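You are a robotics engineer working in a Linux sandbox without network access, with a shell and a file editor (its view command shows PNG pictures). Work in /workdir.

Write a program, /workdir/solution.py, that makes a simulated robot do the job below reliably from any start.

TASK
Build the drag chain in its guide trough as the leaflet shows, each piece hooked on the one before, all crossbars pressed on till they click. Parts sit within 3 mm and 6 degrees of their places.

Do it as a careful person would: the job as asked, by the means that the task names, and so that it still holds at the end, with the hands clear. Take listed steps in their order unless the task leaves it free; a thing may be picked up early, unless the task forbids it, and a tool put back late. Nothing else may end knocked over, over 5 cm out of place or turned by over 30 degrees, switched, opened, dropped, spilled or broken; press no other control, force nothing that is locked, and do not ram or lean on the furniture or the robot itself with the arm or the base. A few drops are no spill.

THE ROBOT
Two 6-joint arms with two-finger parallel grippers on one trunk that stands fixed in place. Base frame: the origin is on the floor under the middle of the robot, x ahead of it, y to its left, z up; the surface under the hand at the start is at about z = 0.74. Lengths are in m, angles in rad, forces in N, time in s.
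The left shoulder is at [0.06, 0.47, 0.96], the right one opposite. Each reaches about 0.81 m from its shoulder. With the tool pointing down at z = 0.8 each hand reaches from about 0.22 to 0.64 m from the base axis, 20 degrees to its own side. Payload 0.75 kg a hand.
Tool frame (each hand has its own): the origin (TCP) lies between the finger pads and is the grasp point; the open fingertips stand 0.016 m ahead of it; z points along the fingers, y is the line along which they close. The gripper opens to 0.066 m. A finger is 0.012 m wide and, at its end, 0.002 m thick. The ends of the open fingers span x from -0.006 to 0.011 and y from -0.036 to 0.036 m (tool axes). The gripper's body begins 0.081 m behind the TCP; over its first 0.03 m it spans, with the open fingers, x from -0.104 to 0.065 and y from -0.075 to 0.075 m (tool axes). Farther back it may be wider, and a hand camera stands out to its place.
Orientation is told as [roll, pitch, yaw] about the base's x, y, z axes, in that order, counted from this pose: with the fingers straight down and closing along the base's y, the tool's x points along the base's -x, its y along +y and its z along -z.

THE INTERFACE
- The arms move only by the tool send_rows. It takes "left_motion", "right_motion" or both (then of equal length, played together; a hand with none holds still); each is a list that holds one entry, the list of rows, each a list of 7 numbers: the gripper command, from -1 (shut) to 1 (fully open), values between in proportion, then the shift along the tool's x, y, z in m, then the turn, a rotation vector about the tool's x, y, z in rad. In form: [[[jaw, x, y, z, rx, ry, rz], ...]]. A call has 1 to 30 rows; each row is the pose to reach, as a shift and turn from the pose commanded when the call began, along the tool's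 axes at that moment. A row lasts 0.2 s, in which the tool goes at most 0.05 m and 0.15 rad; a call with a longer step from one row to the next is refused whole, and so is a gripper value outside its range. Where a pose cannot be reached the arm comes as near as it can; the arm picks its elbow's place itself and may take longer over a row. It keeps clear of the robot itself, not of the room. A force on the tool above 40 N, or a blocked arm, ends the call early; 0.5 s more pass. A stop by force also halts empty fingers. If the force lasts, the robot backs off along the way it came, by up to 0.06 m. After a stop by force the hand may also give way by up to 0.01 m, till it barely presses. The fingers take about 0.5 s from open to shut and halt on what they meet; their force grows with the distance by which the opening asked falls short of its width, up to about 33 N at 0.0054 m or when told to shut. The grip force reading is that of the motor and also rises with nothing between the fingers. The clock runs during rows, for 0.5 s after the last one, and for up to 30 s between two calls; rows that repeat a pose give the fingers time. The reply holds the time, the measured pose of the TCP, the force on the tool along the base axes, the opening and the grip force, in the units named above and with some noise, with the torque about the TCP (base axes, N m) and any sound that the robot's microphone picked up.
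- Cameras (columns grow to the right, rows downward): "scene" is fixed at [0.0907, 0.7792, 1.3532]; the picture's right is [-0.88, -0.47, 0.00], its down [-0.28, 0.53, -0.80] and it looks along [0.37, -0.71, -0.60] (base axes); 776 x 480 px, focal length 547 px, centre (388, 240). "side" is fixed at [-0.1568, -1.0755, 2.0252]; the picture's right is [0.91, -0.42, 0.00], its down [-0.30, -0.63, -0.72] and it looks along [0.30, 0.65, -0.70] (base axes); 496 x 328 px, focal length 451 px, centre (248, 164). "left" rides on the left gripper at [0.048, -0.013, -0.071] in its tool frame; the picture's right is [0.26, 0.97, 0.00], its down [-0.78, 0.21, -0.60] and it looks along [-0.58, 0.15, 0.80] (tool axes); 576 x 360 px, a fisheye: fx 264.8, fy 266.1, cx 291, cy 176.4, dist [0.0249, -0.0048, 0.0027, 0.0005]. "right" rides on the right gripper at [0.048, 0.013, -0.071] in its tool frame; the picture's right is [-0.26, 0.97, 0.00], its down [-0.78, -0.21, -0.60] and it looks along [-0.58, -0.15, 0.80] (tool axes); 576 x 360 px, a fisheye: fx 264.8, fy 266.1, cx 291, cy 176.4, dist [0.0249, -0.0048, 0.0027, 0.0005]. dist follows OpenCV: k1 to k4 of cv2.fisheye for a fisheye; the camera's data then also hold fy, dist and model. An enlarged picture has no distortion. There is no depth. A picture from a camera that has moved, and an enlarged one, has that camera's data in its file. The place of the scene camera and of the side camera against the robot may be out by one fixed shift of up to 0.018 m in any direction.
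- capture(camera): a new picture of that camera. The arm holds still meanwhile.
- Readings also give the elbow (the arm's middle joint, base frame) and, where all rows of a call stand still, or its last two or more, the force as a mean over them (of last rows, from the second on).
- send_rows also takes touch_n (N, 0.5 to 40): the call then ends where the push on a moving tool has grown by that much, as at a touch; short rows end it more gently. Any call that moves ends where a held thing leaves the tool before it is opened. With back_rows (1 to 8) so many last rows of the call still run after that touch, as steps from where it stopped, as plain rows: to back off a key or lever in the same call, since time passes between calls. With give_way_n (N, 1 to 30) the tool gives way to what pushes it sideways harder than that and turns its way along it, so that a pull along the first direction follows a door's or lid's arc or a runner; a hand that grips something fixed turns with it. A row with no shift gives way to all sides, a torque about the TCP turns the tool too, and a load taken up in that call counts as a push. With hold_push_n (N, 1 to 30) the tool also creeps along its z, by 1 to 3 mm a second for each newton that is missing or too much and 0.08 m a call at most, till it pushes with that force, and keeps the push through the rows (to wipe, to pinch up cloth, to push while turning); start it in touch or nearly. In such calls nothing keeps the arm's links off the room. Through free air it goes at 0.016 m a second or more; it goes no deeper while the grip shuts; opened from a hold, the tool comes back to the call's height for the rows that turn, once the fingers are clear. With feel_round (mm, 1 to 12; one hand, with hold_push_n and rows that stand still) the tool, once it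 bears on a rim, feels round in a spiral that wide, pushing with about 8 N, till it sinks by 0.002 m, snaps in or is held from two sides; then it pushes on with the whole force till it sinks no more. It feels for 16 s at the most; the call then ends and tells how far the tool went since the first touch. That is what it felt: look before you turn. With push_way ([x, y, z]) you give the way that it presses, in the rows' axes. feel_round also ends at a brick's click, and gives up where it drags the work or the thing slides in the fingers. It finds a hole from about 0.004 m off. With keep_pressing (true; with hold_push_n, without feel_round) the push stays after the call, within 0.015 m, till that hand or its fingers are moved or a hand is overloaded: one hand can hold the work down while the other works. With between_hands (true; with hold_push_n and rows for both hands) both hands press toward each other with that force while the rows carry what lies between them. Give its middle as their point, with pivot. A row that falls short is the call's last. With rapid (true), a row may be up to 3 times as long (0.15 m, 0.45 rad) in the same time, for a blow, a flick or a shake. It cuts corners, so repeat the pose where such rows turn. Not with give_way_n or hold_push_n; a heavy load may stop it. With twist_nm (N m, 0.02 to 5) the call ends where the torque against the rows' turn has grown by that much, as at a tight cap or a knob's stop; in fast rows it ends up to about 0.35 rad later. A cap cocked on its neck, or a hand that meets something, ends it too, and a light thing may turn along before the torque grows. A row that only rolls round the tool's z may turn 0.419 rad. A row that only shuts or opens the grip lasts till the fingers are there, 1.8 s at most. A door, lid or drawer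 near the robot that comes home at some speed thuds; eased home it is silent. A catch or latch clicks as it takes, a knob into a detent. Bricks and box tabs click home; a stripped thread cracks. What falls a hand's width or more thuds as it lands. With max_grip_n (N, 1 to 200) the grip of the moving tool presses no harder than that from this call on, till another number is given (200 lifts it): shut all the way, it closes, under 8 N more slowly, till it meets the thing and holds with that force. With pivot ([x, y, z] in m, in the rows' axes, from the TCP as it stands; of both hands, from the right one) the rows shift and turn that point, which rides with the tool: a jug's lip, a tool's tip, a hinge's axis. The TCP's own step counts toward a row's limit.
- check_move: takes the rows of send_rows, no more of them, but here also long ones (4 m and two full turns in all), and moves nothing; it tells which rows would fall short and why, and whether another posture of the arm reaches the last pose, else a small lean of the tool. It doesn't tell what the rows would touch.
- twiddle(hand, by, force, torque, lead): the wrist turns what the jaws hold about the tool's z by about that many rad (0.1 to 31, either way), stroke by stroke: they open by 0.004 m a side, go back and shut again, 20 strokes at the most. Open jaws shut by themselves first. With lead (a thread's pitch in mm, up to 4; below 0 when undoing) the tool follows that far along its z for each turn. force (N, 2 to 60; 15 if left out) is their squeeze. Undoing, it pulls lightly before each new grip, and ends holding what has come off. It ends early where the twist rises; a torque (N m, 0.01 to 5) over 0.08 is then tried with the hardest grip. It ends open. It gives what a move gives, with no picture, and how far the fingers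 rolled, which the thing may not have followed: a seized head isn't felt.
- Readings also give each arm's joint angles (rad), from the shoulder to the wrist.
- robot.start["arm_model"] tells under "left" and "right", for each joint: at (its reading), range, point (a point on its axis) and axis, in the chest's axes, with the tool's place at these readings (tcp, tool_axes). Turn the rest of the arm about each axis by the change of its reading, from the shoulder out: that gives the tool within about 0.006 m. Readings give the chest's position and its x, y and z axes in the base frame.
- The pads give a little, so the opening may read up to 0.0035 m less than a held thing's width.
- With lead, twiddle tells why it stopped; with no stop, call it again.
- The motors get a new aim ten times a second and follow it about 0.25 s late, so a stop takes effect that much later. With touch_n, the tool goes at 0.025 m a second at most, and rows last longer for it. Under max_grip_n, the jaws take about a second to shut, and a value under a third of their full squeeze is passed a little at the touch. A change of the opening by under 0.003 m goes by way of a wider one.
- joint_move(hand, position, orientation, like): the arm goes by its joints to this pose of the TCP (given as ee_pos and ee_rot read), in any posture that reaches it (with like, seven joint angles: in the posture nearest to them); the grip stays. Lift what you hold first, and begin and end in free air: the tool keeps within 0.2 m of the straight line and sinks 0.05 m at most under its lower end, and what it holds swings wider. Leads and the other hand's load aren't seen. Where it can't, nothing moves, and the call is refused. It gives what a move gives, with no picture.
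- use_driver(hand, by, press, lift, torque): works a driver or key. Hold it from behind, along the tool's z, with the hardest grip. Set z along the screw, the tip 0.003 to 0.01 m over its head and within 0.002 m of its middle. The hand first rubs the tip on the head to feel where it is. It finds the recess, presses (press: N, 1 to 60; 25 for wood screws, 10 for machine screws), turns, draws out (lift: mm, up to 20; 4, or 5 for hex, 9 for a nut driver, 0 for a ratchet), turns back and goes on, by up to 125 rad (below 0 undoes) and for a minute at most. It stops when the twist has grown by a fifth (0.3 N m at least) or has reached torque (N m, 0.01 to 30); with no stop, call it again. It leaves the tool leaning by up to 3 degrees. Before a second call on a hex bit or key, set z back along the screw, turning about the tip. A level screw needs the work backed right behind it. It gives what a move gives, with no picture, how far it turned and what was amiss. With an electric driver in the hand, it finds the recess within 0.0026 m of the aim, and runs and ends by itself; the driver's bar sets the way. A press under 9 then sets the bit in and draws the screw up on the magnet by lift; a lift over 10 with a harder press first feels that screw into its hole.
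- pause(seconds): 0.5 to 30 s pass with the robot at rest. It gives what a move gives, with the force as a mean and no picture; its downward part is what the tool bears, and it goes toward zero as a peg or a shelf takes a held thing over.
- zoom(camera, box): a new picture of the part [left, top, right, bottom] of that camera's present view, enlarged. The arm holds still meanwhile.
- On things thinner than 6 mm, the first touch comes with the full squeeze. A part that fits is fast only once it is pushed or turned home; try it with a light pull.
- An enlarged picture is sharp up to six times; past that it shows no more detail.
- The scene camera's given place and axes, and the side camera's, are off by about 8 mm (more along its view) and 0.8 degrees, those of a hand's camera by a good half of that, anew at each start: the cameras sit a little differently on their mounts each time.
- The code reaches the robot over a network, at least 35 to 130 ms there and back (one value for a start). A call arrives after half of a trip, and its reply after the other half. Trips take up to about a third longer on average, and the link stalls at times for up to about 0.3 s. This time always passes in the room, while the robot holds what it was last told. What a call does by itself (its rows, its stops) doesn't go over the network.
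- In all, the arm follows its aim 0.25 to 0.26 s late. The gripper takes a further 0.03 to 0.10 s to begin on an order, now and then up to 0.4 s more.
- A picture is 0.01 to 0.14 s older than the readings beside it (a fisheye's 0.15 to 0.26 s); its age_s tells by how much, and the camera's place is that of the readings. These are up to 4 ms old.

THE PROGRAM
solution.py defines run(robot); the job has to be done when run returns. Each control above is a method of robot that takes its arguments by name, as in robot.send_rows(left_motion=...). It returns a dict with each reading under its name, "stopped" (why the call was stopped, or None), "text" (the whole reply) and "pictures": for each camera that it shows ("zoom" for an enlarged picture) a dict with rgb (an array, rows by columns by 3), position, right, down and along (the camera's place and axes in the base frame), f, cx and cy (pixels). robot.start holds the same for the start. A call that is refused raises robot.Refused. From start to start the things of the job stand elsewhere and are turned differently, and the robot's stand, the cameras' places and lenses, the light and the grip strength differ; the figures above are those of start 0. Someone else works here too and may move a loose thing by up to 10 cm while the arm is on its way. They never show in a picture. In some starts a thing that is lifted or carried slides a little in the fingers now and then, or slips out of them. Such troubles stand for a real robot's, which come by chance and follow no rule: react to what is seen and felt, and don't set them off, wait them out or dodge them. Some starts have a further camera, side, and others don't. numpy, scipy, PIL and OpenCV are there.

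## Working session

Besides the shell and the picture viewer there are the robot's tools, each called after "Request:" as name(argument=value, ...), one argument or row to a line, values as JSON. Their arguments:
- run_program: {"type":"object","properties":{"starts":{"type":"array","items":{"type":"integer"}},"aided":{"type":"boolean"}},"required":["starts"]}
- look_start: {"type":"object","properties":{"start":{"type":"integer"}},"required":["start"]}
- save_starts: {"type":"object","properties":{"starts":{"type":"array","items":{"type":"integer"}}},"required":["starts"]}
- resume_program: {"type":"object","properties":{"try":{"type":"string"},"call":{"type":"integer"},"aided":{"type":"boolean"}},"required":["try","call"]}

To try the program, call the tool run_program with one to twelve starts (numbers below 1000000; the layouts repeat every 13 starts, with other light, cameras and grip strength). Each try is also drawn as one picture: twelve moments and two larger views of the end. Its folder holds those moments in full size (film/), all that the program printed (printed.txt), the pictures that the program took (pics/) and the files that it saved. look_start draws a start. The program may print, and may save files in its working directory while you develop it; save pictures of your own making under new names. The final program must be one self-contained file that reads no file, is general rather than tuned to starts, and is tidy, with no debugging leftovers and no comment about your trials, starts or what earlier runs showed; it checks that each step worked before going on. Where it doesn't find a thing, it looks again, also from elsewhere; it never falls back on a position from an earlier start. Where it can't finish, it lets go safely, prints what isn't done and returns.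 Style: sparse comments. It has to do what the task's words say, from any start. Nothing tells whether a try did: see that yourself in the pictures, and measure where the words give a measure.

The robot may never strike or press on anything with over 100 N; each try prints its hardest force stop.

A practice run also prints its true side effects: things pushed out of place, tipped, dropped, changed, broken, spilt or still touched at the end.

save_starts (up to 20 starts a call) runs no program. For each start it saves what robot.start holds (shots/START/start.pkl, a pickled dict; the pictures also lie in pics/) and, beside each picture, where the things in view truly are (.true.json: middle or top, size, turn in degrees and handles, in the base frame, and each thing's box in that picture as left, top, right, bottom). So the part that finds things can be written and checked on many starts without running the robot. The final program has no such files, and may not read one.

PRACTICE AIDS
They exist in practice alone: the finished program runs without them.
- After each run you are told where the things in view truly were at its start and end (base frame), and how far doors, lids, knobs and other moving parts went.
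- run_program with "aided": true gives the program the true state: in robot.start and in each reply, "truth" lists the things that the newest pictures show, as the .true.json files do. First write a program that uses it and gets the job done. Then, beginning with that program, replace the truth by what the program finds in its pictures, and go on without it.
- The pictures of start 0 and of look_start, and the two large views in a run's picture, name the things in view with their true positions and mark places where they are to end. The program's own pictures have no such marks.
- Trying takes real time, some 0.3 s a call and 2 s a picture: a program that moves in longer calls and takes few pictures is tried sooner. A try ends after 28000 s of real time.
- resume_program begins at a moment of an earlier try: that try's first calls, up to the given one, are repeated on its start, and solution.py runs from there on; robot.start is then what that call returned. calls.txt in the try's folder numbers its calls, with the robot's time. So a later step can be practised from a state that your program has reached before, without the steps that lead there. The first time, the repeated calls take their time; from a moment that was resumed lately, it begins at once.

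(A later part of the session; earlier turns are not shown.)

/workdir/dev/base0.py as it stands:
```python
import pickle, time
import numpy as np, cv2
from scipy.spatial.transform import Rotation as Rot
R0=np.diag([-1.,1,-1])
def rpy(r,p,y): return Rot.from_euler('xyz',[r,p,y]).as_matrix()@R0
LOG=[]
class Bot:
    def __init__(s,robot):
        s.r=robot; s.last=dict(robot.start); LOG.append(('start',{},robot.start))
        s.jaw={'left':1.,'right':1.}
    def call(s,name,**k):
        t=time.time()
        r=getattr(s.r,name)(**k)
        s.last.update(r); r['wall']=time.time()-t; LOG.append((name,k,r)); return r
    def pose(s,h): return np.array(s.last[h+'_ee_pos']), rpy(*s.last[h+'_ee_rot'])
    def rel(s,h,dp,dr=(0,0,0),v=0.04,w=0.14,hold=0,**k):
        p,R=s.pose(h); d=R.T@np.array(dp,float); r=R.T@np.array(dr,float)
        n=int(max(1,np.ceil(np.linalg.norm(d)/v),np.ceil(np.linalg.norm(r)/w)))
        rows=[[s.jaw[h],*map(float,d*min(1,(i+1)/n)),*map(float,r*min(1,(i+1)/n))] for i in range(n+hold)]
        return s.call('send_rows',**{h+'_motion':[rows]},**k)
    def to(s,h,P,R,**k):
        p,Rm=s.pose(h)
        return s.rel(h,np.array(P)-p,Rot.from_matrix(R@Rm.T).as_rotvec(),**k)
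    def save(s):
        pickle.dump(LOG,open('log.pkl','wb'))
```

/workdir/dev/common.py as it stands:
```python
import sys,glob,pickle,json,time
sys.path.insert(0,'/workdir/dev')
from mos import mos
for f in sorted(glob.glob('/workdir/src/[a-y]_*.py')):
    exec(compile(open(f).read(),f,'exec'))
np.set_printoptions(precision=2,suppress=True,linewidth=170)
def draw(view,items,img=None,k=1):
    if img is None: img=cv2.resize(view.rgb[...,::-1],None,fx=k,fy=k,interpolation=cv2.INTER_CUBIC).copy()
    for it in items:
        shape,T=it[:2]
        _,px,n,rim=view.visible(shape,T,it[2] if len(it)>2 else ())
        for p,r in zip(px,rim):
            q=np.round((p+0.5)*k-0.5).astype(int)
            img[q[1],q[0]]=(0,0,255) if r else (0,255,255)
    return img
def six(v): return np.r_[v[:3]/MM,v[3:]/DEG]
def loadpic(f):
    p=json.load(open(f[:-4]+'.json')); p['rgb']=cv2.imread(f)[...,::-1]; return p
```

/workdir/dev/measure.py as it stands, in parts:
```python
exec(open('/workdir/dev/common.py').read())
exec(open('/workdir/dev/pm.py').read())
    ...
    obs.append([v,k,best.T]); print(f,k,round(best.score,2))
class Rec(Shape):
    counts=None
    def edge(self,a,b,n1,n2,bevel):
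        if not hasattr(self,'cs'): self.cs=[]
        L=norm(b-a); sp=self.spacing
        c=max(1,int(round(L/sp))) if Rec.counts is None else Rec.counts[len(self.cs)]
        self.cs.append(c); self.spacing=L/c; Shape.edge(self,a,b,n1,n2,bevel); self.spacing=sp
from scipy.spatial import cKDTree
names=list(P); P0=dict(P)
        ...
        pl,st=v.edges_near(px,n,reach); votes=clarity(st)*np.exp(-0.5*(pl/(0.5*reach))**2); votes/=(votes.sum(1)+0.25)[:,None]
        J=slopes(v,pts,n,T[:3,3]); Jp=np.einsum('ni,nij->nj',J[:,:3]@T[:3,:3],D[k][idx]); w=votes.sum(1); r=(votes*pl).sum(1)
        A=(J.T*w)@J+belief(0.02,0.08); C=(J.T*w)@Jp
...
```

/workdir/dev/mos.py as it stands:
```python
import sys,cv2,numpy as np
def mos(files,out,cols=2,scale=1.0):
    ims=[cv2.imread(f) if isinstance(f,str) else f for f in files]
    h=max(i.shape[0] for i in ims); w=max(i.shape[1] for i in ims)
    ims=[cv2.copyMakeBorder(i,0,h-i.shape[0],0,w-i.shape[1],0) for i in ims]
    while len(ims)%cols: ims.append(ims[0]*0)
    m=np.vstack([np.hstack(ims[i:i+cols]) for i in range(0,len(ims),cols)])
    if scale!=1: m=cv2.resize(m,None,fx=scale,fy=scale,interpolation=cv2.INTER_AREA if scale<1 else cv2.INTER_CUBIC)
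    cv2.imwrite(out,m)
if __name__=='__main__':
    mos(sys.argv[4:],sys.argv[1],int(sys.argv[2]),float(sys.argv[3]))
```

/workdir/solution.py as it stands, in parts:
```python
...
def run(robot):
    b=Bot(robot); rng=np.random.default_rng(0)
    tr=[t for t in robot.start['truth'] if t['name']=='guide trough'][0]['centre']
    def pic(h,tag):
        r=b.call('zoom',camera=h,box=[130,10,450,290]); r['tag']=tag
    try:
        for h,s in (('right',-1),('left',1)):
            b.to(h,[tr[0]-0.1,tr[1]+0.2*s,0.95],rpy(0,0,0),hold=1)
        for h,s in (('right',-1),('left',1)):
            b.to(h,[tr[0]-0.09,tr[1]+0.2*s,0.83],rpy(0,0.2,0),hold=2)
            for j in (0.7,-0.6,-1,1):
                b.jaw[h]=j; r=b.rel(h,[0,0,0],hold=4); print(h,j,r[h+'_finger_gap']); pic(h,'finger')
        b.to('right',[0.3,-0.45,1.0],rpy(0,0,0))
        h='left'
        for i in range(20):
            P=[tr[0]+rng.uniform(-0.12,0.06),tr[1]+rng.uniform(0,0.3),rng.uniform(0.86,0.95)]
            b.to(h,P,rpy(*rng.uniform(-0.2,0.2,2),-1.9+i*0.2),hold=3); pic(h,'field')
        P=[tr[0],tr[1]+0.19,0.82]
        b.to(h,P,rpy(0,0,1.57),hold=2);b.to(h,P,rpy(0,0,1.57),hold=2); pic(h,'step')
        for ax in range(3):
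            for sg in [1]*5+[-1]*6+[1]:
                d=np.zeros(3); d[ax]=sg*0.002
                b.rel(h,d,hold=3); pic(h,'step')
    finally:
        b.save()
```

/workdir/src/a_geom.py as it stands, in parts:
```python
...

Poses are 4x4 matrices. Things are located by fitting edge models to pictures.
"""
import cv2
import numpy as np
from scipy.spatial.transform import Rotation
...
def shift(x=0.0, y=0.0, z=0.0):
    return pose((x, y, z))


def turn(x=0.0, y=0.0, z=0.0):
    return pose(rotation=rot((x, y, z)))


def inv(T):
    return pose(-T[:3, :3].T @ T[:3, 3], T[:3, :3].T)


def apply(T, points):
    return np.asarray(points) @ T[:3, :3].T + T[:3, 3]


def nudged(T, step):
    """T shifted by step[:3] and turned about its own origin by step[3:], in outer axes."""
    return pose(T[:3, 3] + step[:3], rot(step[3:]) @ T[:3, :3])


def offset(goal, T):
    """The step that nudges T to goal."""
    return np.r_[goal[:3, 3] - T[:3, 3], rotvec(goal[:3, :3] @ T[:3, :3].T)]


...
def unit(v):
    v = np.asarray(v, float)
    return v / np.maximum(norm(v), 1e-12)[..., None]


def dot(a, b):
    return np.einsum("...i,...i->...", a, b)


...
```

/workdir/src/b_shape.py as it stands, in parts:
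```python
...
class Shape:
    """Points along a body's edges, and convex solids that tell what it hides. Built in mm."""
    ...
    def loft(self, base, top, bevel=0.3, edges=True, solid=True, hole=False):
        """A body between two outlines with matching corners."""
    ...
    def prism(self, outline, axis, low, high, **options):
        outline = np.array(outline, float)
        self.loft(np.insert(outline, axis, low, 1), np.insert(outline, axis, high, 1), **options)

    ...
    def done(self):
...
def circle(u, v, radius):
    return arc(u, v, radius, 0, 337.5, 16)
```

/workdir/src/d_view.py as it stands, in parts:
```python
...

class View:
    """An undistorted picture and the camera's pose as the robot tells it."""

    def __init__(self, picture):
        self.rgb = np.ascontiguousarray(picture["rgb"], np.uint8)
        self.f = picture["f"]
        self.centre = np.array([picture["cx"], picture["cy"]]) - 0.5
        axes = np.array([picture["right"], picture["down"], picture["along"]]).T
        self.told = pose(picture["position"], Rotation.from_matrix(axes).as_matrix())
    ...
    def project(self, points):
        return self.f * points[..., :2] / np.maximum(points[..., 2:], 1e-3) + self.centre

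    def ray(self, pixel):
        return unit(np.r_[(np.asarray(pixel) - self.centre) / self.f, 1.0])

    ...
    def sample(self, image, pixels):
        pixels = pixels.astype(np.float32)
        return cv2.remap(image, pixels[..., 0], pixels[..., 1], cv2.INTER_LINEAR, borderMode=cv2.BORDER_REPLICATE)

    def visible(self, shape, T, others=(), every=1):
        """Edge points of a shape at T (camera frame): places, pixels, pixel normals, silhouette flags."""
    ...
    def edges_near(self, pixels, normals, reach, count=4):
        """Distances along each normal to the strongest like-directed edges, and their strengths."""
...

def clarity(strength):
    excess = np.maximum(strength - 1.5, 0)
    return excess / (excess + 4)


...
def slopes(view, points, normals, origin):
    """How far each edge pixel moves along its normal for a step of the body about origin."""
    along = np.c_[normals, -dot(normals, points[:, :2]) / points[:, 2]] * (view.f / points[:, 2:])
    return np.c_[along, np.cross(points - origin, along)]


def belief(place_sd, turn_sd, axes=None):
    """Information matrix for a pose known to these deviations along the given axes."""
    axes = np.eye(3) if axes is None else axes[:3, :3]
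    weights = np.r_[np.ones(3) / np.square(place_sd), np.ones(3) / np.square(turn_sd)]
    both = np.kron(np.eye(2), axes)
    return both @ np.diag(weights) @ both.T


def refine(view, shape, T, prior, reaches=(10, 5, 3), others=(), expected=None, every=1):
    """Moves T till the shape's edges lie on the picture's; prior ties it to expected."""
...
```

View /workdir/pics/a.png

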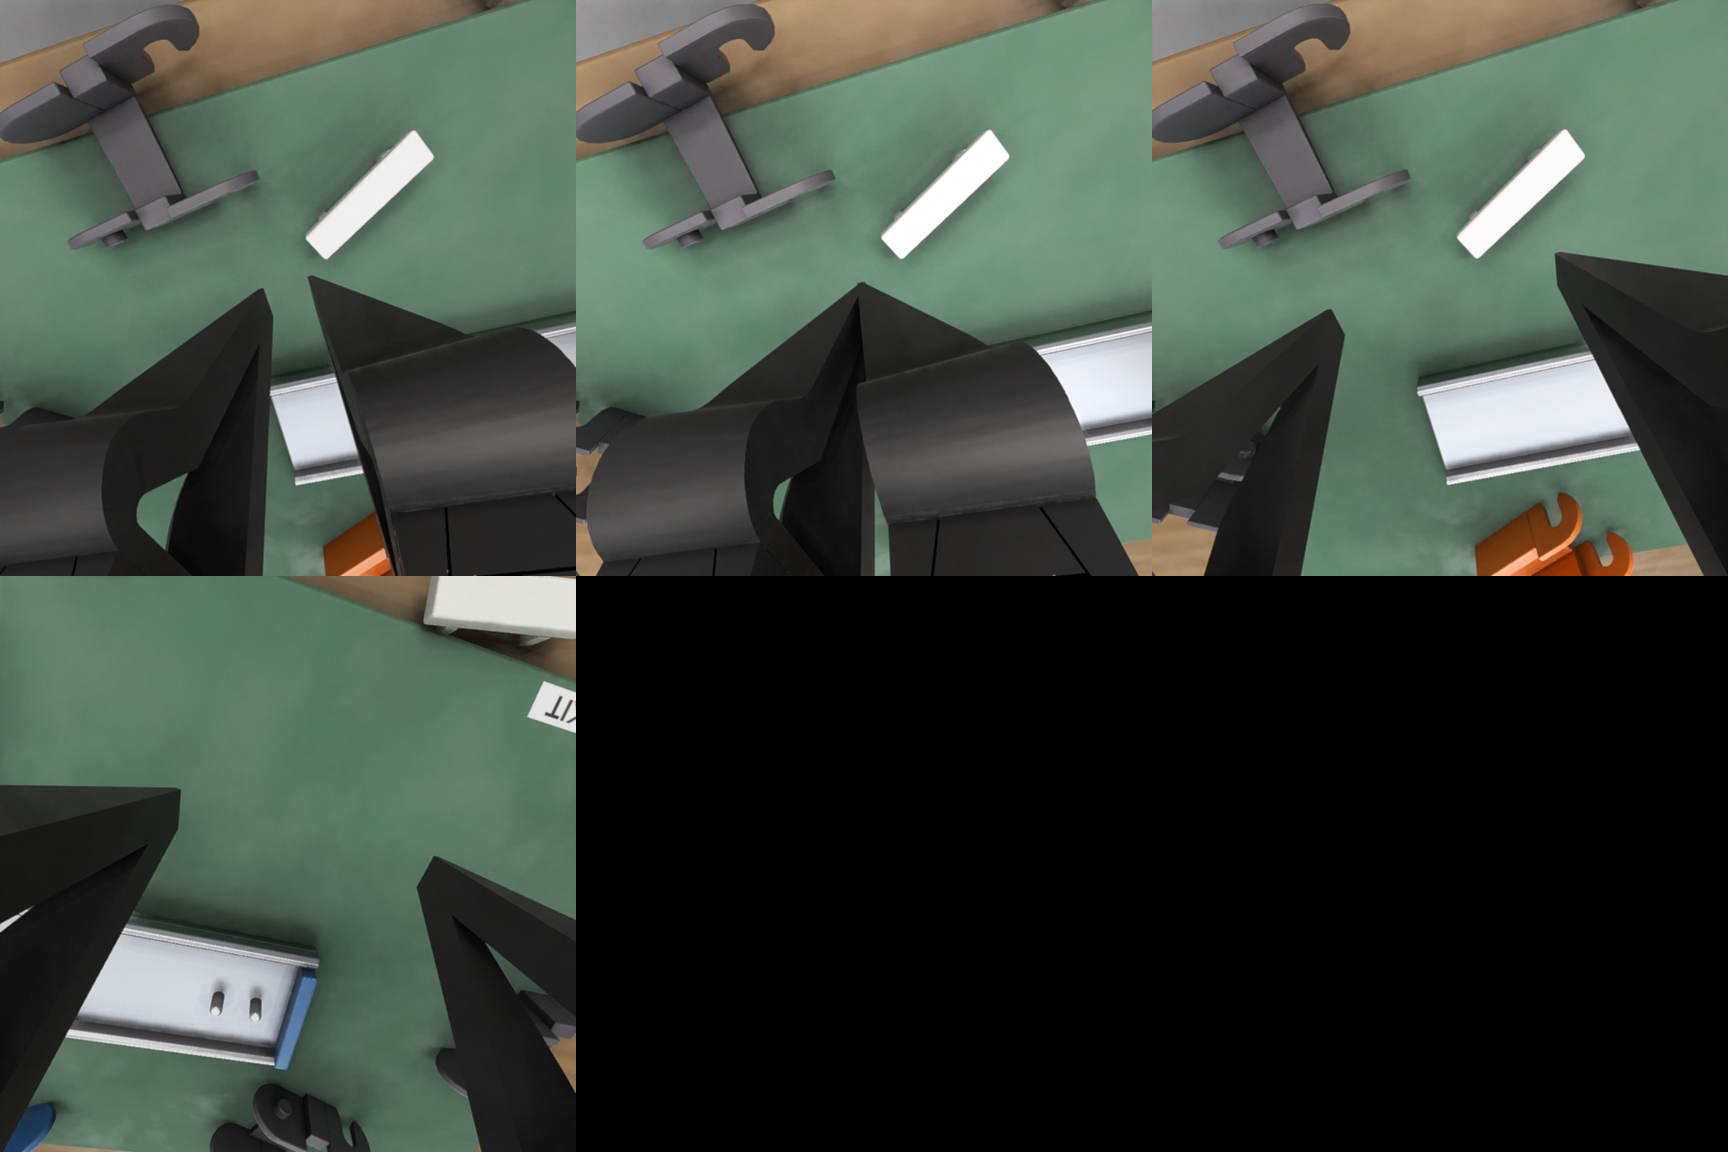

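```bash
cd /workdir && cat > src/c_models.py <<'EOF'
# Chain pieces: x runs from the hooks to the studs, z up from the underside.

PITCH = 50 * MM
PART_WIDTH = 56 * MM
LINK_COUNT = 6
ANCHOR_SEAT = shift(-172 * MM, 0, 6 * MM)
BAR_SEAT = shift(z=15 * MM)
BOARD_LOW, BOARD_HIGH = np.array([-0.39, -0.167]), np.array([0.39, 0.143])
BOARD_THICKNESS = 10 * MM
SIDES = (1, -1)


def add_body(shape, walls, floor, thickness, holes=()):
    for side in SIDES:
        shape.box(walls, (side * 19.75, side * 28), (0, 27))
    shape.box(floor, (-20.5, 20.5), (0, thickness))
    for x in holes:
        shape.prism(circle(x, 0, 3.65), 2, 0, thickness, hole=True, bevel=0.1)


def add_studs(shape):
    for side in SIDES:
        shape.prism([(7, 0), *arc(25, 17, 17, -90, 90, 11), (7, 34)], 1, side * 19.75, side * 23.4)
        shape.prism(circle(25, 17, 4.9), 1, side * 22.5, side * 28)


def add_hooks(shape):
    nose = arc(-25, 17, 17, 90, 234, 9)
    slot = [(-33.4, 2.5), (-30.4, 7.5), *arc(-25, 17, 5.4, 180, 0, 9), (-19.6, 5), (-17.6, 0)]
    for side in SIDES:
        span = (side * 24.2, side * 28)
        shape.prism([(-7, 0), (-7, 34), *nose, *slot], 1, *span, solid=False)
        shape.box((-19.6, -7), span, (0, 34), edges=False)
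        shape.prism([(-30.4, 33), *nose[2:], (-30.4, 6)], 1, *span, edges=False)
        shape.prism([(-30.4, 22.4), (-19.6, 22.4), (-19.6, 34), (-25, 34), (-30.4, 33)], 1, *span, edges=False)


def make_link():
    shape = Shape()
    add_body(shape, (-7, 7), (-7, 16), 3.7)
    add_studs(shape)
    add_hooks(shape)
    return shape.done()


def make_anchor():
    shape = Shape()
    add_body(shape, (-45.2, 7), (-45.2, 7), 4.7, holes=(-33.2, -14.2))
    add_studs(shape)
    return shape.done()


def make_end():
    shape = Shape()
    add_body(shape, (-7, 42.2), (-7, 42.2), 4.7, holes=(12.1, 30.2))
    add_hooks(shape)
    return shape.done()


def make_bar():
    shape = Shape(0.8)
    shape.box((-6.5, 6.5), (-28, 28), (12, 21), bevel=0.9)
    for side in SIDES:
        leg = [(15, 0), (16.8, 0), (19.15, 2.8), (19.15, 13), (15, 13)]
        shape.prism([(side * y, z) for y, z in leg], 0, -6.5, 6.5, bevel=0.1)
    return shape.done()


def make_trough():
    shape = Shape(2.0)
    shape.box((-228, 228), (-34.4, 34.4), (0, 6))
    for side in SIDES:
        wall = [(29, 6), (35, 6), (35, 12.3), (33.1, 15), (30.9, 15), (29, 12.3)]
        shape.prism([(side * y, z) for y, z in wall], 0, -228, 228, bevel=0.2)
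    shape.spacing = 1.0
    shape.box((-228, -221), (-29, 29), (6, 20), bevel=0.6)
    for x in (-205.2, -186.2):
        shape.prism(circle(x, 0, 2.9), 2, 6.2, 18.5, bevel=0.7)
    return shape.done()


def make_board():
    shape = Shape(3.0)
    shape.box(*np.c_[BOARD_LOW, BOARD_HIGH] / MM, (-BOARD_THICKNESS / MM, 0), bevel=1.0)
    return shape.done()


EOF
cat > dev/fingerfit.py <<'EOF'
exec(open('/workdir/dev/common.py').read())
from base0 import rpy
from scipy.spatial import cKDTree
P=dict(x0=-6,x1=6,t=2,z=16,xa=-6,xb=13,xc=12,xd=-6,yc=22,yd=22,y0=0,y1=0)
def finger(p,S,g):
    s=S(1.0)
    s.loft([(p['xa'],g*p['y1'],-20),(p['xb'],g*p['y1'],-20),(p['xc'],g*p['yc'],-20),(p['xd'],g*p['yd'],-20)],[(p['x0'],g*p['y0'],p['z']),(p['x1'],g*p['y0'],p['z']),(p['x1'],g*p['t'],p['z']),(p['x0'],g*p['t'],p['z'])],bevel=0.1)
    return s.done()
exec('class Rec'+open('dev/measure.py').read().split('class Rec')[1].split('from scipy')[0])
obs={}
for run in (3,6,9):
    L=pickle.load(open(f'runs/006_start{run}/log.pkl','rb')); last={}
    for n,k,r in L:
        last.update(r)
        if r.get('tag')=='finger':
            h=k['camera']; v=View(r['pictures']['zoom']); T=inv(v.told)@pose(last[h+'_ee_pos'],rpy(*last[h+'_ee_rot']))
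            obs.setdefault((run,h),dict(T0=T,T=T,v=[]))['v'].append((v,last[h+'_finger_gap']))
names=list(P); P0=dict(P)
for reach in (40,30,20,14,10,8,6,5,4,3,3,3):
    D={};S={}
    for g in (1,-1):
        Rec.counts=None; s=S[g]=finger(P,Rec,g); Rec.counts=s.cs
        D[g]=np.stack([(finger({**P,n:P[n]+0.01},Rec,g).points-s.points)/0.01 for n in names],2)
    H=np.eye(len(names))*(0.1 if reach<25 else 10); gg=np.array([P0[n]-P[n] for n in names])*0.1
    for key,o in obs.items():
        T=o['T']; A=belief(0.0025,0.005); a=A@offset(o['T0'],T); C=0;Hp=0;gp=0
        for v,gap in o['v']:
            if gap<0.01: continue
            for g in (1,-1):
                Tf=T@shift(y=g*gap/2); pts,px,n,rim=v.visible(S[g],Tf); b=apply(inv(Tf),pts); k=rim&(b[:,2]>-0.012); pts,px,n,b=pts[k],px[k],n[k],b[k]
                idx=cKDTree(S[g].points).query(b)[1]
                pl,st=v.edges_near(px,n,reach); votes=clarity(st)*np.exp(-0.5*(pl/(0.5*reach))**2); votes/=(votes.sum(1)+0.25)[:,None]*(reach/2)
                J=slopes(v,pts,n,T[:3,3]); Jp=np.einsum('ni,nij->nj',J[:,:3]@T[:3,:3],D[g][idx]); w=votes.sum(1); r=(votes*pl).sum(1)
                A=A+(J.T*w)@J; C=C+(J.T*w)@Jp; a=a+J.T@r; Hp=Hp+(Jp.T*w)@Jp; gp=gp+Jp.T@r
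        H+=Hp-C.T@np.linalg.solve(A,C); gg+=gp-C.T@np.linalg.solve(A,a); o['s']=(A,C,a)
    d=np.linalg.solve(H,gg)
    for n,x in zip(names,d): P[n]+=x
    for o in obs.values():
        A,C,a=o['s']; o['T']=nudged(o['T'],np.linalg.solve(A,a-C@d))
print({n:round(float(P[n]),2) for n in names})
ims=[]
for key,o in obs.items():
    print(key,six(offset(inv(o['T']),inv(o['T0']))))
    for v,gap in o['v'][1::2]: ims.append(draw(v,[(S[g],o['T']@shift(y=g*gap/2)) for g in (1,-1)])[150:])
mos([ims[i] for i in (0,1,6,7)],'pics/a.png',2)
pickle.dump({k:o['T'] for k,o in obs.items()},open('dev/mounts.pkl','wb'))
EOF
python3 dev/fingerfit.py
```

```text
Traceback (most recent call last):
  File "/workdir/dev/fingerfit.py", line 32, in <module>
    pl,st=v.edges_near(px,n,reach); votes=clarity(st)*np.exp(-0.5*(pl/(0.5*reach))**2); votes/=(votes.sum(1)+0.25)[:,None]*(reach/2)
          ~~~~~~~~~~~~^^^^^^^^^^^^
  File "/workdir/src/d_view.py", line 46, in edges_near
    left, mid, right = (self.sample(self.tone, line + k * side) for k in (-1, 0, 1))
    ^^^^^^^^^^^^^^^^
  File "/workdir/src/d_view.py", line 46, in <genexpr>
    left, mid, right = (self.sample(self.tone, line + k * side) for k in (-1, 0, 1))
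                        ~~~~~~~~~~~^^^^^^^^^^^^^^^^^^^^^^^^^^^^
  File "/workdir/src/d_view.py", line 27, in sample
    return cv2.remap(image, pixels[..., 0], pixels[..., 1], cv2.INTER_LINEAR, borderMode=cv2.BORDER_REPLICATE)
           ~~~~~~~~~^^^^^^^^^^^^^^^^^^^^^^^^^^^^^^^^^^^^^^^^^^^^^^^^^^^^^^^^^^^^^^^^^^^^^^^^^^^^^^^^^^^^^^^^^^
cv2.error: OpenCV(4.12.0) /io/opencv/modules/imgproc/src/imgwarp.cpp:1703: error: (-215:Assertion failed) !_map1.empty() in function 'remap'
```

View /workdir/pics/a.png

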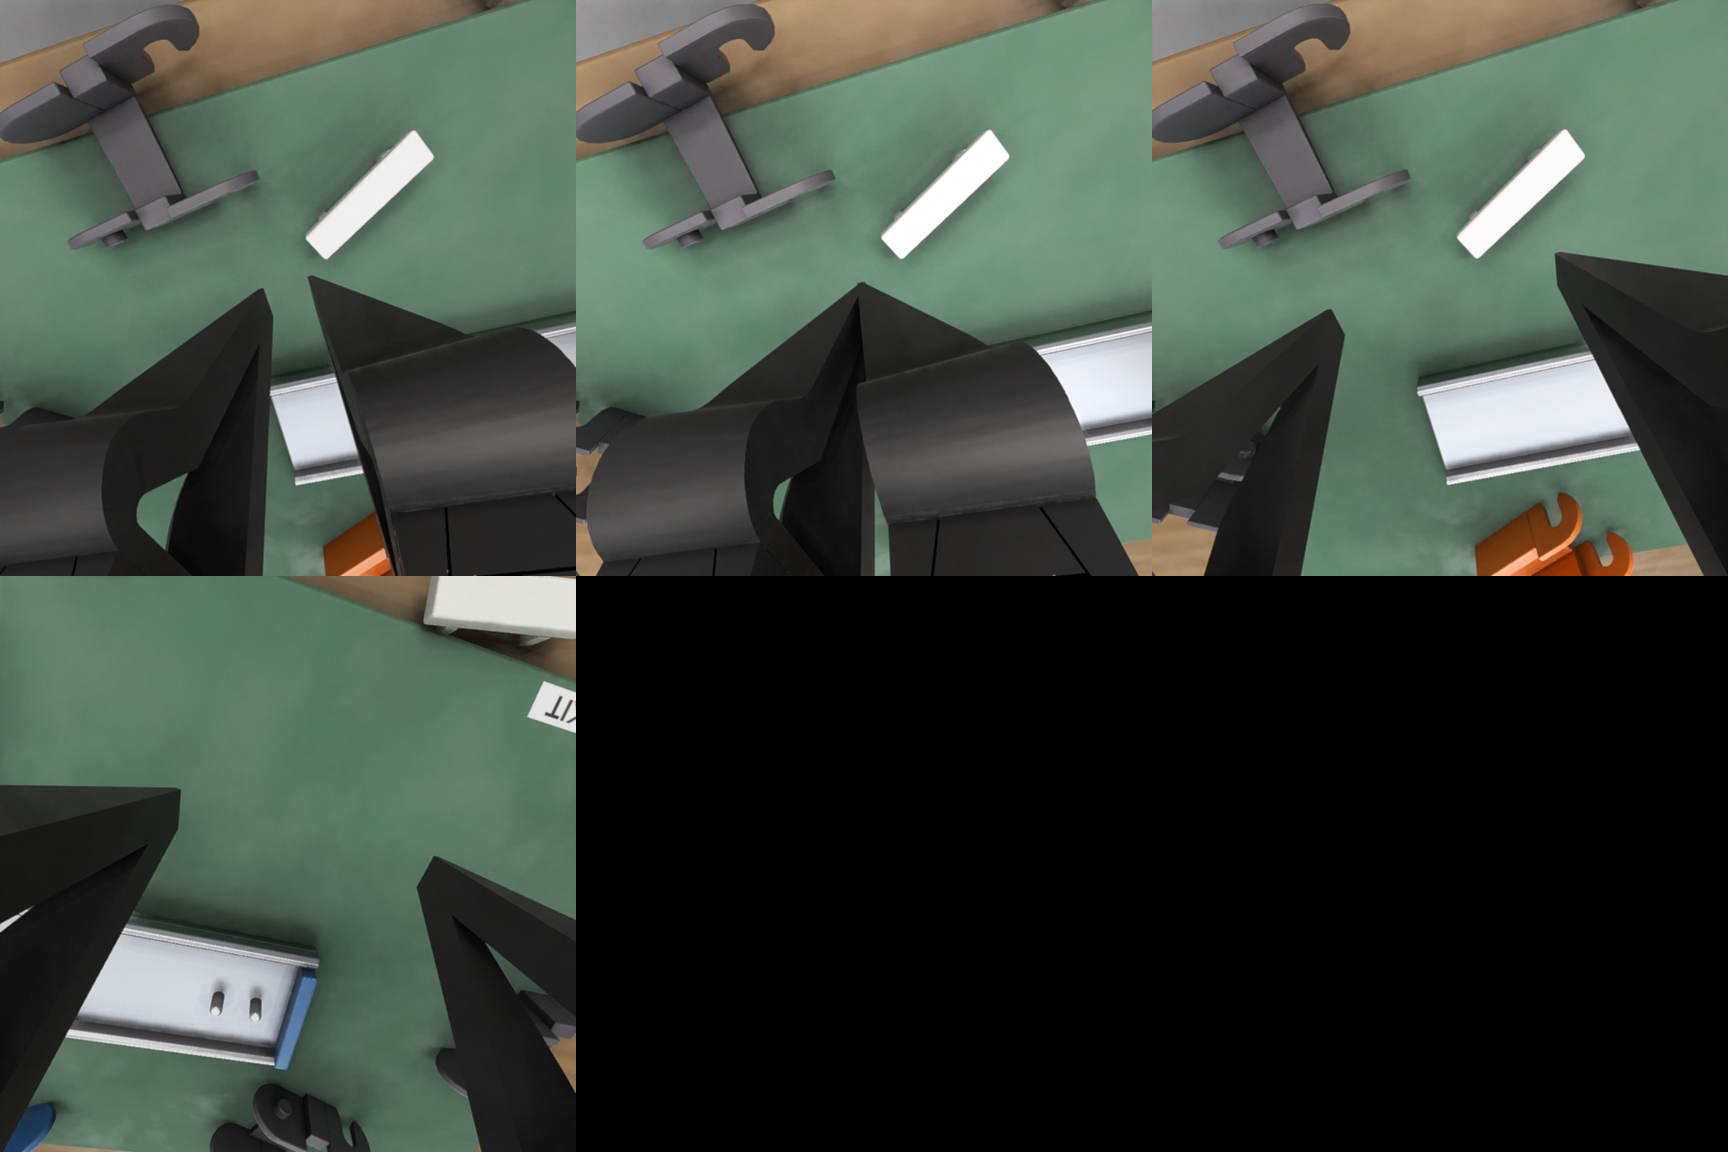

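```bash
cd /workdir && rm pics/a.png; python3 - <<'EOF'
exec(open('/workdir/dev/common.py').read())
from base0 import rpy
L=pickle.load(open(f'runs/006_start9/log.pkl','rb')); last={}; V=[]
for n,k,r in L:
    last.update(r)
    if r.get('tag')=='finger':
        h=k['camera']; v=View(r['pictures']['zoom']); V.append((v,inv(pose(last[h+'_ee_pos'],rpy(*last[h+'_ee_rot'])))@v.told))
def bp(i,px,ax,val):
    v,C=V[i]; d=C[:3,:3]@v.ray(px); o=C[:3,3]; return (o+d*(val*MM-o[ax])/d[ax])/MM
for i,y,pts in [(3,-33,[(181,310),(192,335),(152,576),(168,364),(103,576)]),(3,33,[(404,254),(405,286),(538,576),(432,306)]),(1,-6.5,[(264,289),(273,316),(263,576)]),(7,-33,[(181,214),(178,252),(0,570),(148,268)]),(7,33,[(434,280),(417,311),(490,576),(452,339)])]:
    print(i,y,[bp(i,p,1,y) for p in pts])
print(bp(3,(0,413),0,-6),bp(3,(576,275),0,-6),bp(1,(88,413),0,-6),bp(7,(0,209),0,-6),bp(7,(576,360),0,-6))
EOF
```

```text
3 -33 [array([  1.34, -33.  ,  22.58]), array([ -7.33, -33.  ,  21.35]), array([-21.32, -33.  , -41.18]), array([ -2.51, -33.  ,   1.72]), array([ -7.71, -33.  , -46.07])]
3 33 [array([ 2.83, 33.  , 21.17]), array([-8.18, 33.  , 23.23]), array([-17.01,  33.  , -49.  ]), array([ 0.68, 33.  , -2.39])]
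1 -6.5 [array([ 2.5 , -6.5 , 21.25]), array([-6.66, -6.5 , 20.8 ]), array([-10.4 ,  -6.5 , -47.86])]
7 -33 [array([ 12.75, -33.  ,  23.86]), array([  1.95, -33.  ,  24.03]), array([ -3.46, -33.  , -54.15]), array([  9.9 , -33.  ,  -2.93])]
7 33 [array([17.05, 33.  , 11.59]), array([ 7.6 , 33.  , 11.49]), array([ -4.27,  33.  , -48.05]), array([12.43, 33.  , -7.74])]
[ -6.   -87.11   0.42] [-6.   68.8   7.22] [ -6.   -54.89  -7.19] [ -6.   -89.81  40.58] [ -6.   109.39  30.78]
```

```bash
cd /workdir && python3 - <<'EOF'
s=open('src/d_view.py').read()
s=s.replace("""

def clarity(strength):""",'''
    @cached_property
    def edge_maps(self):
        """At half size, for eight directions: how near a clear edge of that direction is."""
        small = cv2.resize(self.tone, None, fx=0.5, fy=0.5, interpolation=cv2.INTER_AREA)
        gx, gy = cv2.Sobel(small, -1, 1, 0) / 12, cv2.Sobel(small, -1, 0, 1) / 12
        xx, yy, xy = dot(gx, gx), dot(gy, gy), dot(gx, gy)
        angle, size = 0.5 * np.arctan2(2 * xy, xx - yy), np.sqrt(xx + yy)
        grid = np.dstack(np.meshgrid(np.arange(size.shape[1]), np.arange(size.shape[0])))
        across = np.dstack([np.cos(angle), np.sin(angle)])
        crest = clarity(size) * (size >= np.maximum(self.sample(size, grid + across), self.sample(size, grid - across)))
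        maps = []
        for k in range(8):
            layer = (crest * np.cos(angle - k * np.pi / 8) ** 20).astype(np.float32)
            layer = cv2.GaussianBlur(cv2.dilate(layer, np.ones((3, 3))), (0, 0), 1.0)
            maps.append(np.pad(layer, SLIDE_LIMIT))
        return np.array(maps)

    def slide(self, pixels, normals, rim, reach):
        """The shift of these edge pixels, within reach, that matches the picture best; and how well."""
        r = int(min(reach / 2, SLIDE_LIMIT - 1))
        layers = np.round(np.arctan2(normals[:, 1], normals[:, 0]) * 8 / np.pi).astype(int) % 8
        corners = np.round(pixels / 2 - 0.25).astype(int) + SLIDE_LIMIT - r
        trust = np.where(rim, 1.0, 0.4).tolist()
        total = np.zeros((2 * r + 1, 2 * r + 1), np.float32)
        for k, (u, v), w in zip(layers.tolist(), corners.tolist(), trust):
            total += w * self.edge_maps[k, v:v + 2 * r + 1, u:u + 2 * r + 1]
        v, u = np.unravel_index(total.argmax(), total.shape)
        return 2.0 * np.array([u - r, v - r]), total[v, u] / max(sum(trust), 1)

    def slid(self, T, point, pixels):
        """T carried round the camera so that point (camera frame) moves by pixels."""
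        axis = np.cross(unit(point), self.ray(self.project(point) + pixels))
        return turn(*axis) @ T


def clarity(strength):''')
s=s.replace("class View:","SLIDE_LIMIT = 60\n\n\nclass View:")
open('src/d_view.py','w').write(s)
s=open('src/a_geom.py').read()
s=s.replace("import cv2\n","from functools import cached_property\n\nimport cv2\n")
open('src/a_geom.py','w').write(s)
s=open('dev/fingerfit.py').read()
s=s.replace("x0=-6,x1=6,t=2,z=16,xa=-6,xb=13,xc=12,xd=-6,yc=22,yd=22","x0=-5,x1=5,t=1,z=16,xa=-9,xb=13,xc=13,xd=-9,yc=30,yd=30")
s=s.replace("for reach in (40,30,20,14,","""Rec.counts=None; S={g:finger(P,Rec,g) for g in (1,-1)}
for key,o in obs.items():
  for it in range(3):
    v,gap=o['v'][3]; A=[];b=[]
    for g in (1,-1):
        Tf=o['T']@shift(y=g*gap/2); pts,px,n,rim=v.visible(S[g],Tf); k=rim&(apply(inv(Tf),pts)[:,2]>0.002)
        d,sc=v.slide(px[k],n[k],rim[k],70); tip=apply(Tf,[0,0,0.016]); r=v.ray(v.project(tip)+d); M=np.eye(3)-np.outer(r,r); A.append(M); b.append(-M@tip)
    d=np.linalg.lstsq(np.vstack(A),np.hstack(b))[0]; o['T']=pose(d)@o['T']
  print(key,sc,six(offset(inv(o['T']),inv(o['T0']))))
for reach in (20,20,14,14,""")
open('dev/fingerfit.py','w').write(s)
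EOF
python3 dev/fingerfit.py
```

```text
(3, 'right') 0.65477914 [-7.19  1.13  1.84  0.    0.    0.  ]
(3, 'left') 0.63682604 [-19.89   8.21  10.95   0.     0.     0.  ]
(6, 'right') 0.63172126 [ 3.57  1.72 -4.44  0.    0.    0.  ]
(6, 'left') 0.68545175 [ 0.24  2.7  -5.47  0.    0.    0.  ]
(9, 'right') 0.60621035 [ 2.73  0.28 -5.31  0.    0.    0.  ]
(9, 'left') 0.6746227 [-10.77  -1.4    1.44   0.     0.     0.  ]
{'x0': -0.23, 'x1': 9.84, 't': 1.57, 'z': 16.53, 'xa': -13.54, 'xb': 13.14, 'xc': 17.13, 'xd': -9.0, 'yc': 17.85, 'yd': 29.99, 'y0': -0.04, 'y1': 3.68}
(3, 'right') [-2.72  1.81  2.63  0.31 -0.1  -0.15]
(3, 'left') [-15.5    7.58  11.59  -0.45  -0.07  -0.11]
(6, 'right') [ 7.46  1.58 -4.17 -0.05  0.11  0.  ]
(6, 'left') [ 4.6   3.07 -4.85  0.41 -0.15 -0.19]
(9, 'right') [ 6.93  0.53 -5.39 -0.05  0.01  0.24]
(9, 'left') [-6.66 -1.31  1.55  0.03  0.14 -0.1 ]
```

View /workdir/pics/a.png

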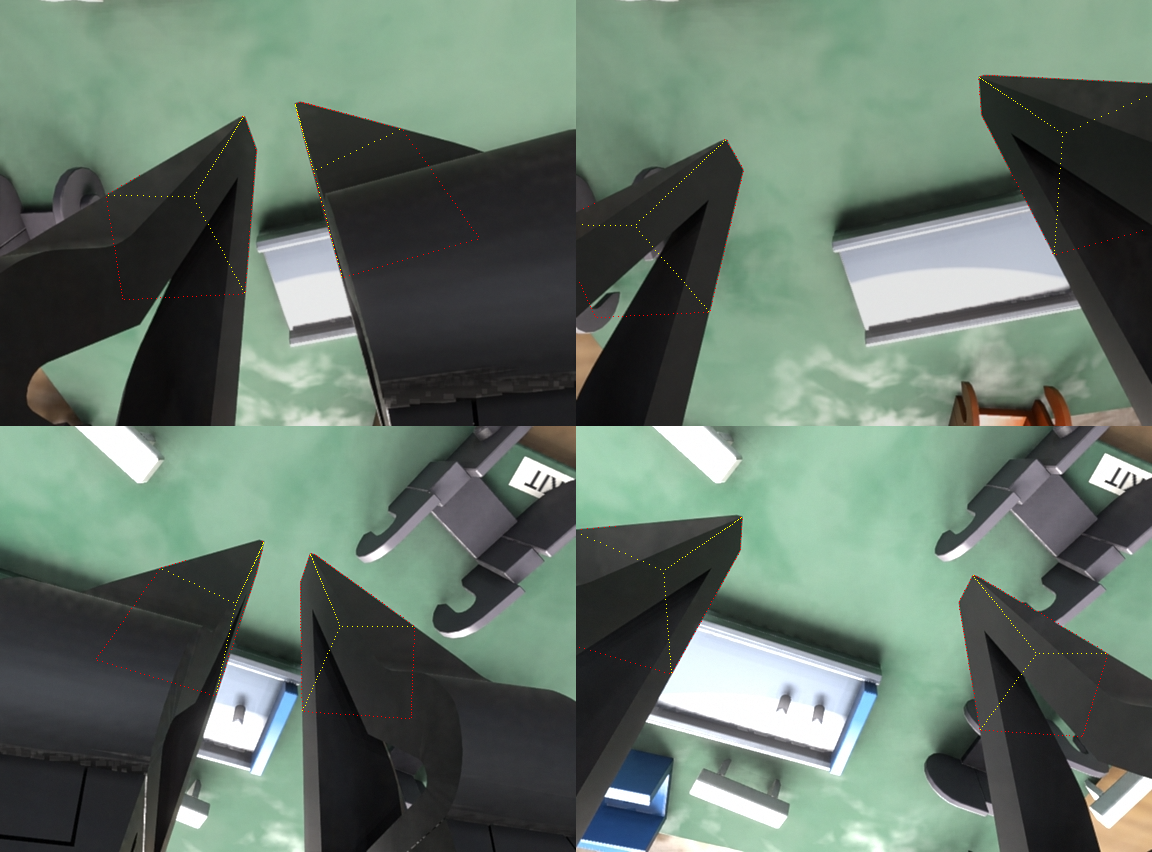

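```bash
cd /workdir && rm pics/a.png; python3 - <<'EOF'
s=open('src/c_models.py').read()
s=s.replace('''        shape.prism(circle(x, 0, 2.9), 2, 6.2, 18.5, bevel=0.7)
    return shape.done()


def make_board():
    shape = Shape(3.0)
''','''        shape.prism(circle(x, 0, 2.9), 2, 6.2, 18.5, bevel=0.7)
    shape.spacing = 2.5
''').replace("def make_trough():\n",'def make_kit():\n    """The trough on its board."""\n')
s+='''def make_fingers(gap):
    shape = Shape(1.0)
    tip = np.array([(0, 0, 16), (10, 0, 16), (10, 1.6, 16), (0, 1.6, 16)])
    taper = np.array([(-13.3, 3.7, -36.5), (3.3, 3.7, -36.5), (7.3, 16.3, -36.5), (-9, 20, -36.5)])
    for side in SIDES:
        flip, place = np.array([1, side, 1]), (0, gap / MM / 2, 0)
        shape.loft((tip + 2.4 * taper + place) * flip, (tip + place) * flip, bevel=0.1)
        shape.box((0, 30), side * (place[1] + np.array([3, 40])), (-75, -38), edges=False)
    return shape.done()


SHAPES = {"anchor": make_anchor(), "link": make_link(), "end": make_end(), "bar": make_bar()}
KIT = make_kit()


'''
open('src/c_models.py','w').write(s)
EOF
cat > dev/field.py <<'EOF'
exec(open('/workdir/dev/common.py').read())
from base0 import rpy
M=pickle.load(open('dev/mounts.pkl','rb')); F=make_fingers(0.066); ims=[]; out={}
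KN={'blue anchor bracket':'anchor','orange end bracket':'end','loose chain link':'link','white crossbar':'bar'}
for run in (3,6,9):
    L=pickle.load(open(f'runs/006_start{run}/log.pkl','rb')); last={}
    tr=[t for t in L[0][2]['truth'] if t['name']=='guide trough'][0]['centre']; K=pose([tr[0],tr[1],0.75])@turn(z=-np.pi/2)
    m=M[(run,'left')]; e=np.zeros(6); out[run]=[]
    for n,k,r in L:
        last.update(r)
        if n=='send_rows' and 'left_motion' in k: out[run].append(dict(rows=k['left_motion'][0],**{a:b for a,b in r.items() if a.startswith('left')}))
        if r.get('tag') in('field','step'):
            v=View(r['pictures']['zoom']); v.blockers=[(F,m,0.001)]; Tr=pose(last['left_ee_pos'],rpy(*last['left_ee_rot']))
            best=None
            for e0,rz in ((e,0),(e*0,0),(e,0.03),(e,-0.03)):
                T=turn(z=rz)@m@inv(nudged(Tr,e0))@K; T0=T
                for rr in (60,20):
                    pts,px,nn,rim=v.visible(KIT,T,every=3); d,sc=v.slide(px,nn,rim,rr); T=v.slid(T,np.median(pts,0),d)
                ft=refine(v,KIT,T,belief(0.03,0.06),(16,12,8,5,3,3))
                if best is None or ft.score>best.score: best=ft
                if r['tag']=='step': break
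            ft=best
            Tt=K@inv(ft.T)@m; e=offset(Tt,Tr); out[run][-1].update(true=Tt,read=Tr,tag=r['tag'],score=ft.score)
            if r['tag']=='field' and len(out[run])%2: print(run,Tr[:3,3],np.array(last['left_ee_rot']),six(e),round(ft.score,2),ft.count)
            if len(out[run]) in(12,30): ims.append(draw(v,[(KIT,ft.T)]))
    out[run]=(dict((a,b) for a,b in L[0][2].items() if a!='pictures'),out[run])
pickle.dump(out,open('dev/field.pkl','wb'))
mos(ims[::2]+ims[1::2],'pics/a.png',3,0.85)
EOF
python3 dev/field.py
```

```text
3 [0.48 0.12 0.85] [-0.23  0.14 -1.9 ] [-8.22 -8.74 11.35  3.34  1.5  -2.21] 0.69 853
3 [0.52 0.15 0.94] [-0.04  0.13 -1.63] [ -8.4   14.81 -11.51   3.68   6.07  -2.09] 0.7 1956
3 [0.37 0.08 0.93] [ 0.07  0.04 -1.1 ] [ 4.5  10.92  1.37  3.51  2.55 -1.93] 0.62 1532
3 [0.49 0.15 0.88] [ 0.09 -0.   -0.7 ] [ 5.54  4.81  7.18  2.71  5.22 -1.72] 0.62 931
3 [0.46 0.13 0.92] [-0.06 -0.06 -0.3 ] [ 5.45  8.22  1.6   2.35  3.87 -2.2 ] 0.69 1307
3 [0.5  0.11 0.92] [-0.17 -0.04  0.09] [20.03 -1.97  8.75  2.88  9.33 -2.55] 0.66 1026
3 [0.44 0.1  0.88] [ 0.02 -0.09  0.5 ] [ 4.98  9.75  2.29  3.05  3.28 -1.46] 0.58 1033
3 [0.47 0.31 0.89] [0.2  0.01 0.9 ] [ 2.18 -1.73 -5.39  5.06  0.49 -4.44] 0.49 312
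3 [0.5  0.18 0.92] [ 0.1  -0.03  1.3 ] [ 2.49  9.66  3.16  1.58  3.64 -1.92] 0.66 823
3 [0.53 0.33 0.87] [0.13 0.2  1.7 ] [ 0.63  4.49  2.78 -0.14  3.71 -3.  ] 0.6 541
6 [0.39 0.02 0.84] [-0.13  0.23 -1.02] [ -5.59  -8.72   3.26  -8.66 -10.46   2.14] 0.4 1372
6 [0.39 0.02 0.85] [-0.12  0.2  -1.09] [-4.18 -3.66  5.86 -5.33 -1.34  3.47] 0.55 1793
6 [ 0.32 -0.05  0.93] [ 0.04  0.01 -1.13] [-3.37 -7.4   6.24 -3.41  1.37  3.3 ] 0.55 1616
6 [0.43 0.01 0.89] [ 0.09 -0.02 -0.72] [ 2.4  -7.61  9.14 -4.3   0.95  3.72] 0.65 1222
6 [ 0.41 -0.01  0.93] [-0.04 -0.05 -0.32] [ 28.3  -21.78  51.55  -5.54   7.82   3.91] 0.61 1853
6 [ 0.41 -0.01  0.93] [-0.06 -0.06 -0.31] [ 25.88 -13.91  37.03  -2.67  10.29   3.98] 0.61 1714
6 [ 0.37 -0.04  0.9 ] [-0.04 -0.11  0.45] [-0.   -3.61  4.33 -4.41 -0.26  3.73] 0.58 1242
6 [0.43 0.16 0.89] [0.19 0.   0.91] [-0.53 -2.04  2.05 -2.85  0.61  5.03] 0.66 470
6 [0.42 0.05 0.93] [ 0.13 -0.02  1.22] [ 2.   -3.37  5.53 -3.08  1.32  3.76] 0.61 933
6 [0.48 0.18 0.88] [0.12 0.21 1.71] [ 0.93 -0.78  4.88 -2.68  0.83  5.22] 0.61 851
9 [0.48 0.12 0.86] [-0.2   0.13 -1.89] [ -4.63 -29.8    8.57  -2.95  -2.69   0.68] 0.59 1215
9 [0.52 0.15 0.93] [-0.04  0.14 -1.64] [15.89 -3.45 11.22  1.73  4.39  0.52] 0.63 2002
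9 [0.36 0.07 0.92] [ 0.07  0.04 -1.1 ] [3.21 0.67 4.77 0.53 0.23 0.42] 0.54 1527
9 [0.48 0.15 0.88] [ 0.09  0.   -0.71] [ 1.98 -1.69  2.83  0.66 -0.05  0.24] 0.64 984
9 [0.47 0.14 0.92] [-0.06 -0.06 -0.3 ] [ 3.4  -2.09  5.06  0.65  0.7   0.37] 0.66 1317
9 [0.5  0.11 0.93] [-0.16 -0.04  0.1 ] [ 7.46 -4.67  8.69  0.54  2.12  0.36] 0.67 1029
9 [0.44 0.09 0.88] [ 0.02 -0.09  0.5 ] [ 6.72 -9.06 11.21  0.73  2.17  0.34] 0.56 1137
9 [0.47 0.31 0.89] [0.2  0.01 0.9 ] [1.56 2.28 3.01 0.3  0.14 0.35] 0.7 491
9 [0.5  0.18 0.92] [ 0.09 -0.03  1.3 ] [ 0.84  1.18  1.74  0.7  -0.28  0.36] 0.64 905
9 [0.53 0.33 0.87] [0.12 0.21 1.7 ] [0.35 2.33 0.54 0.56 0.35 0.09] 0.6 676
```

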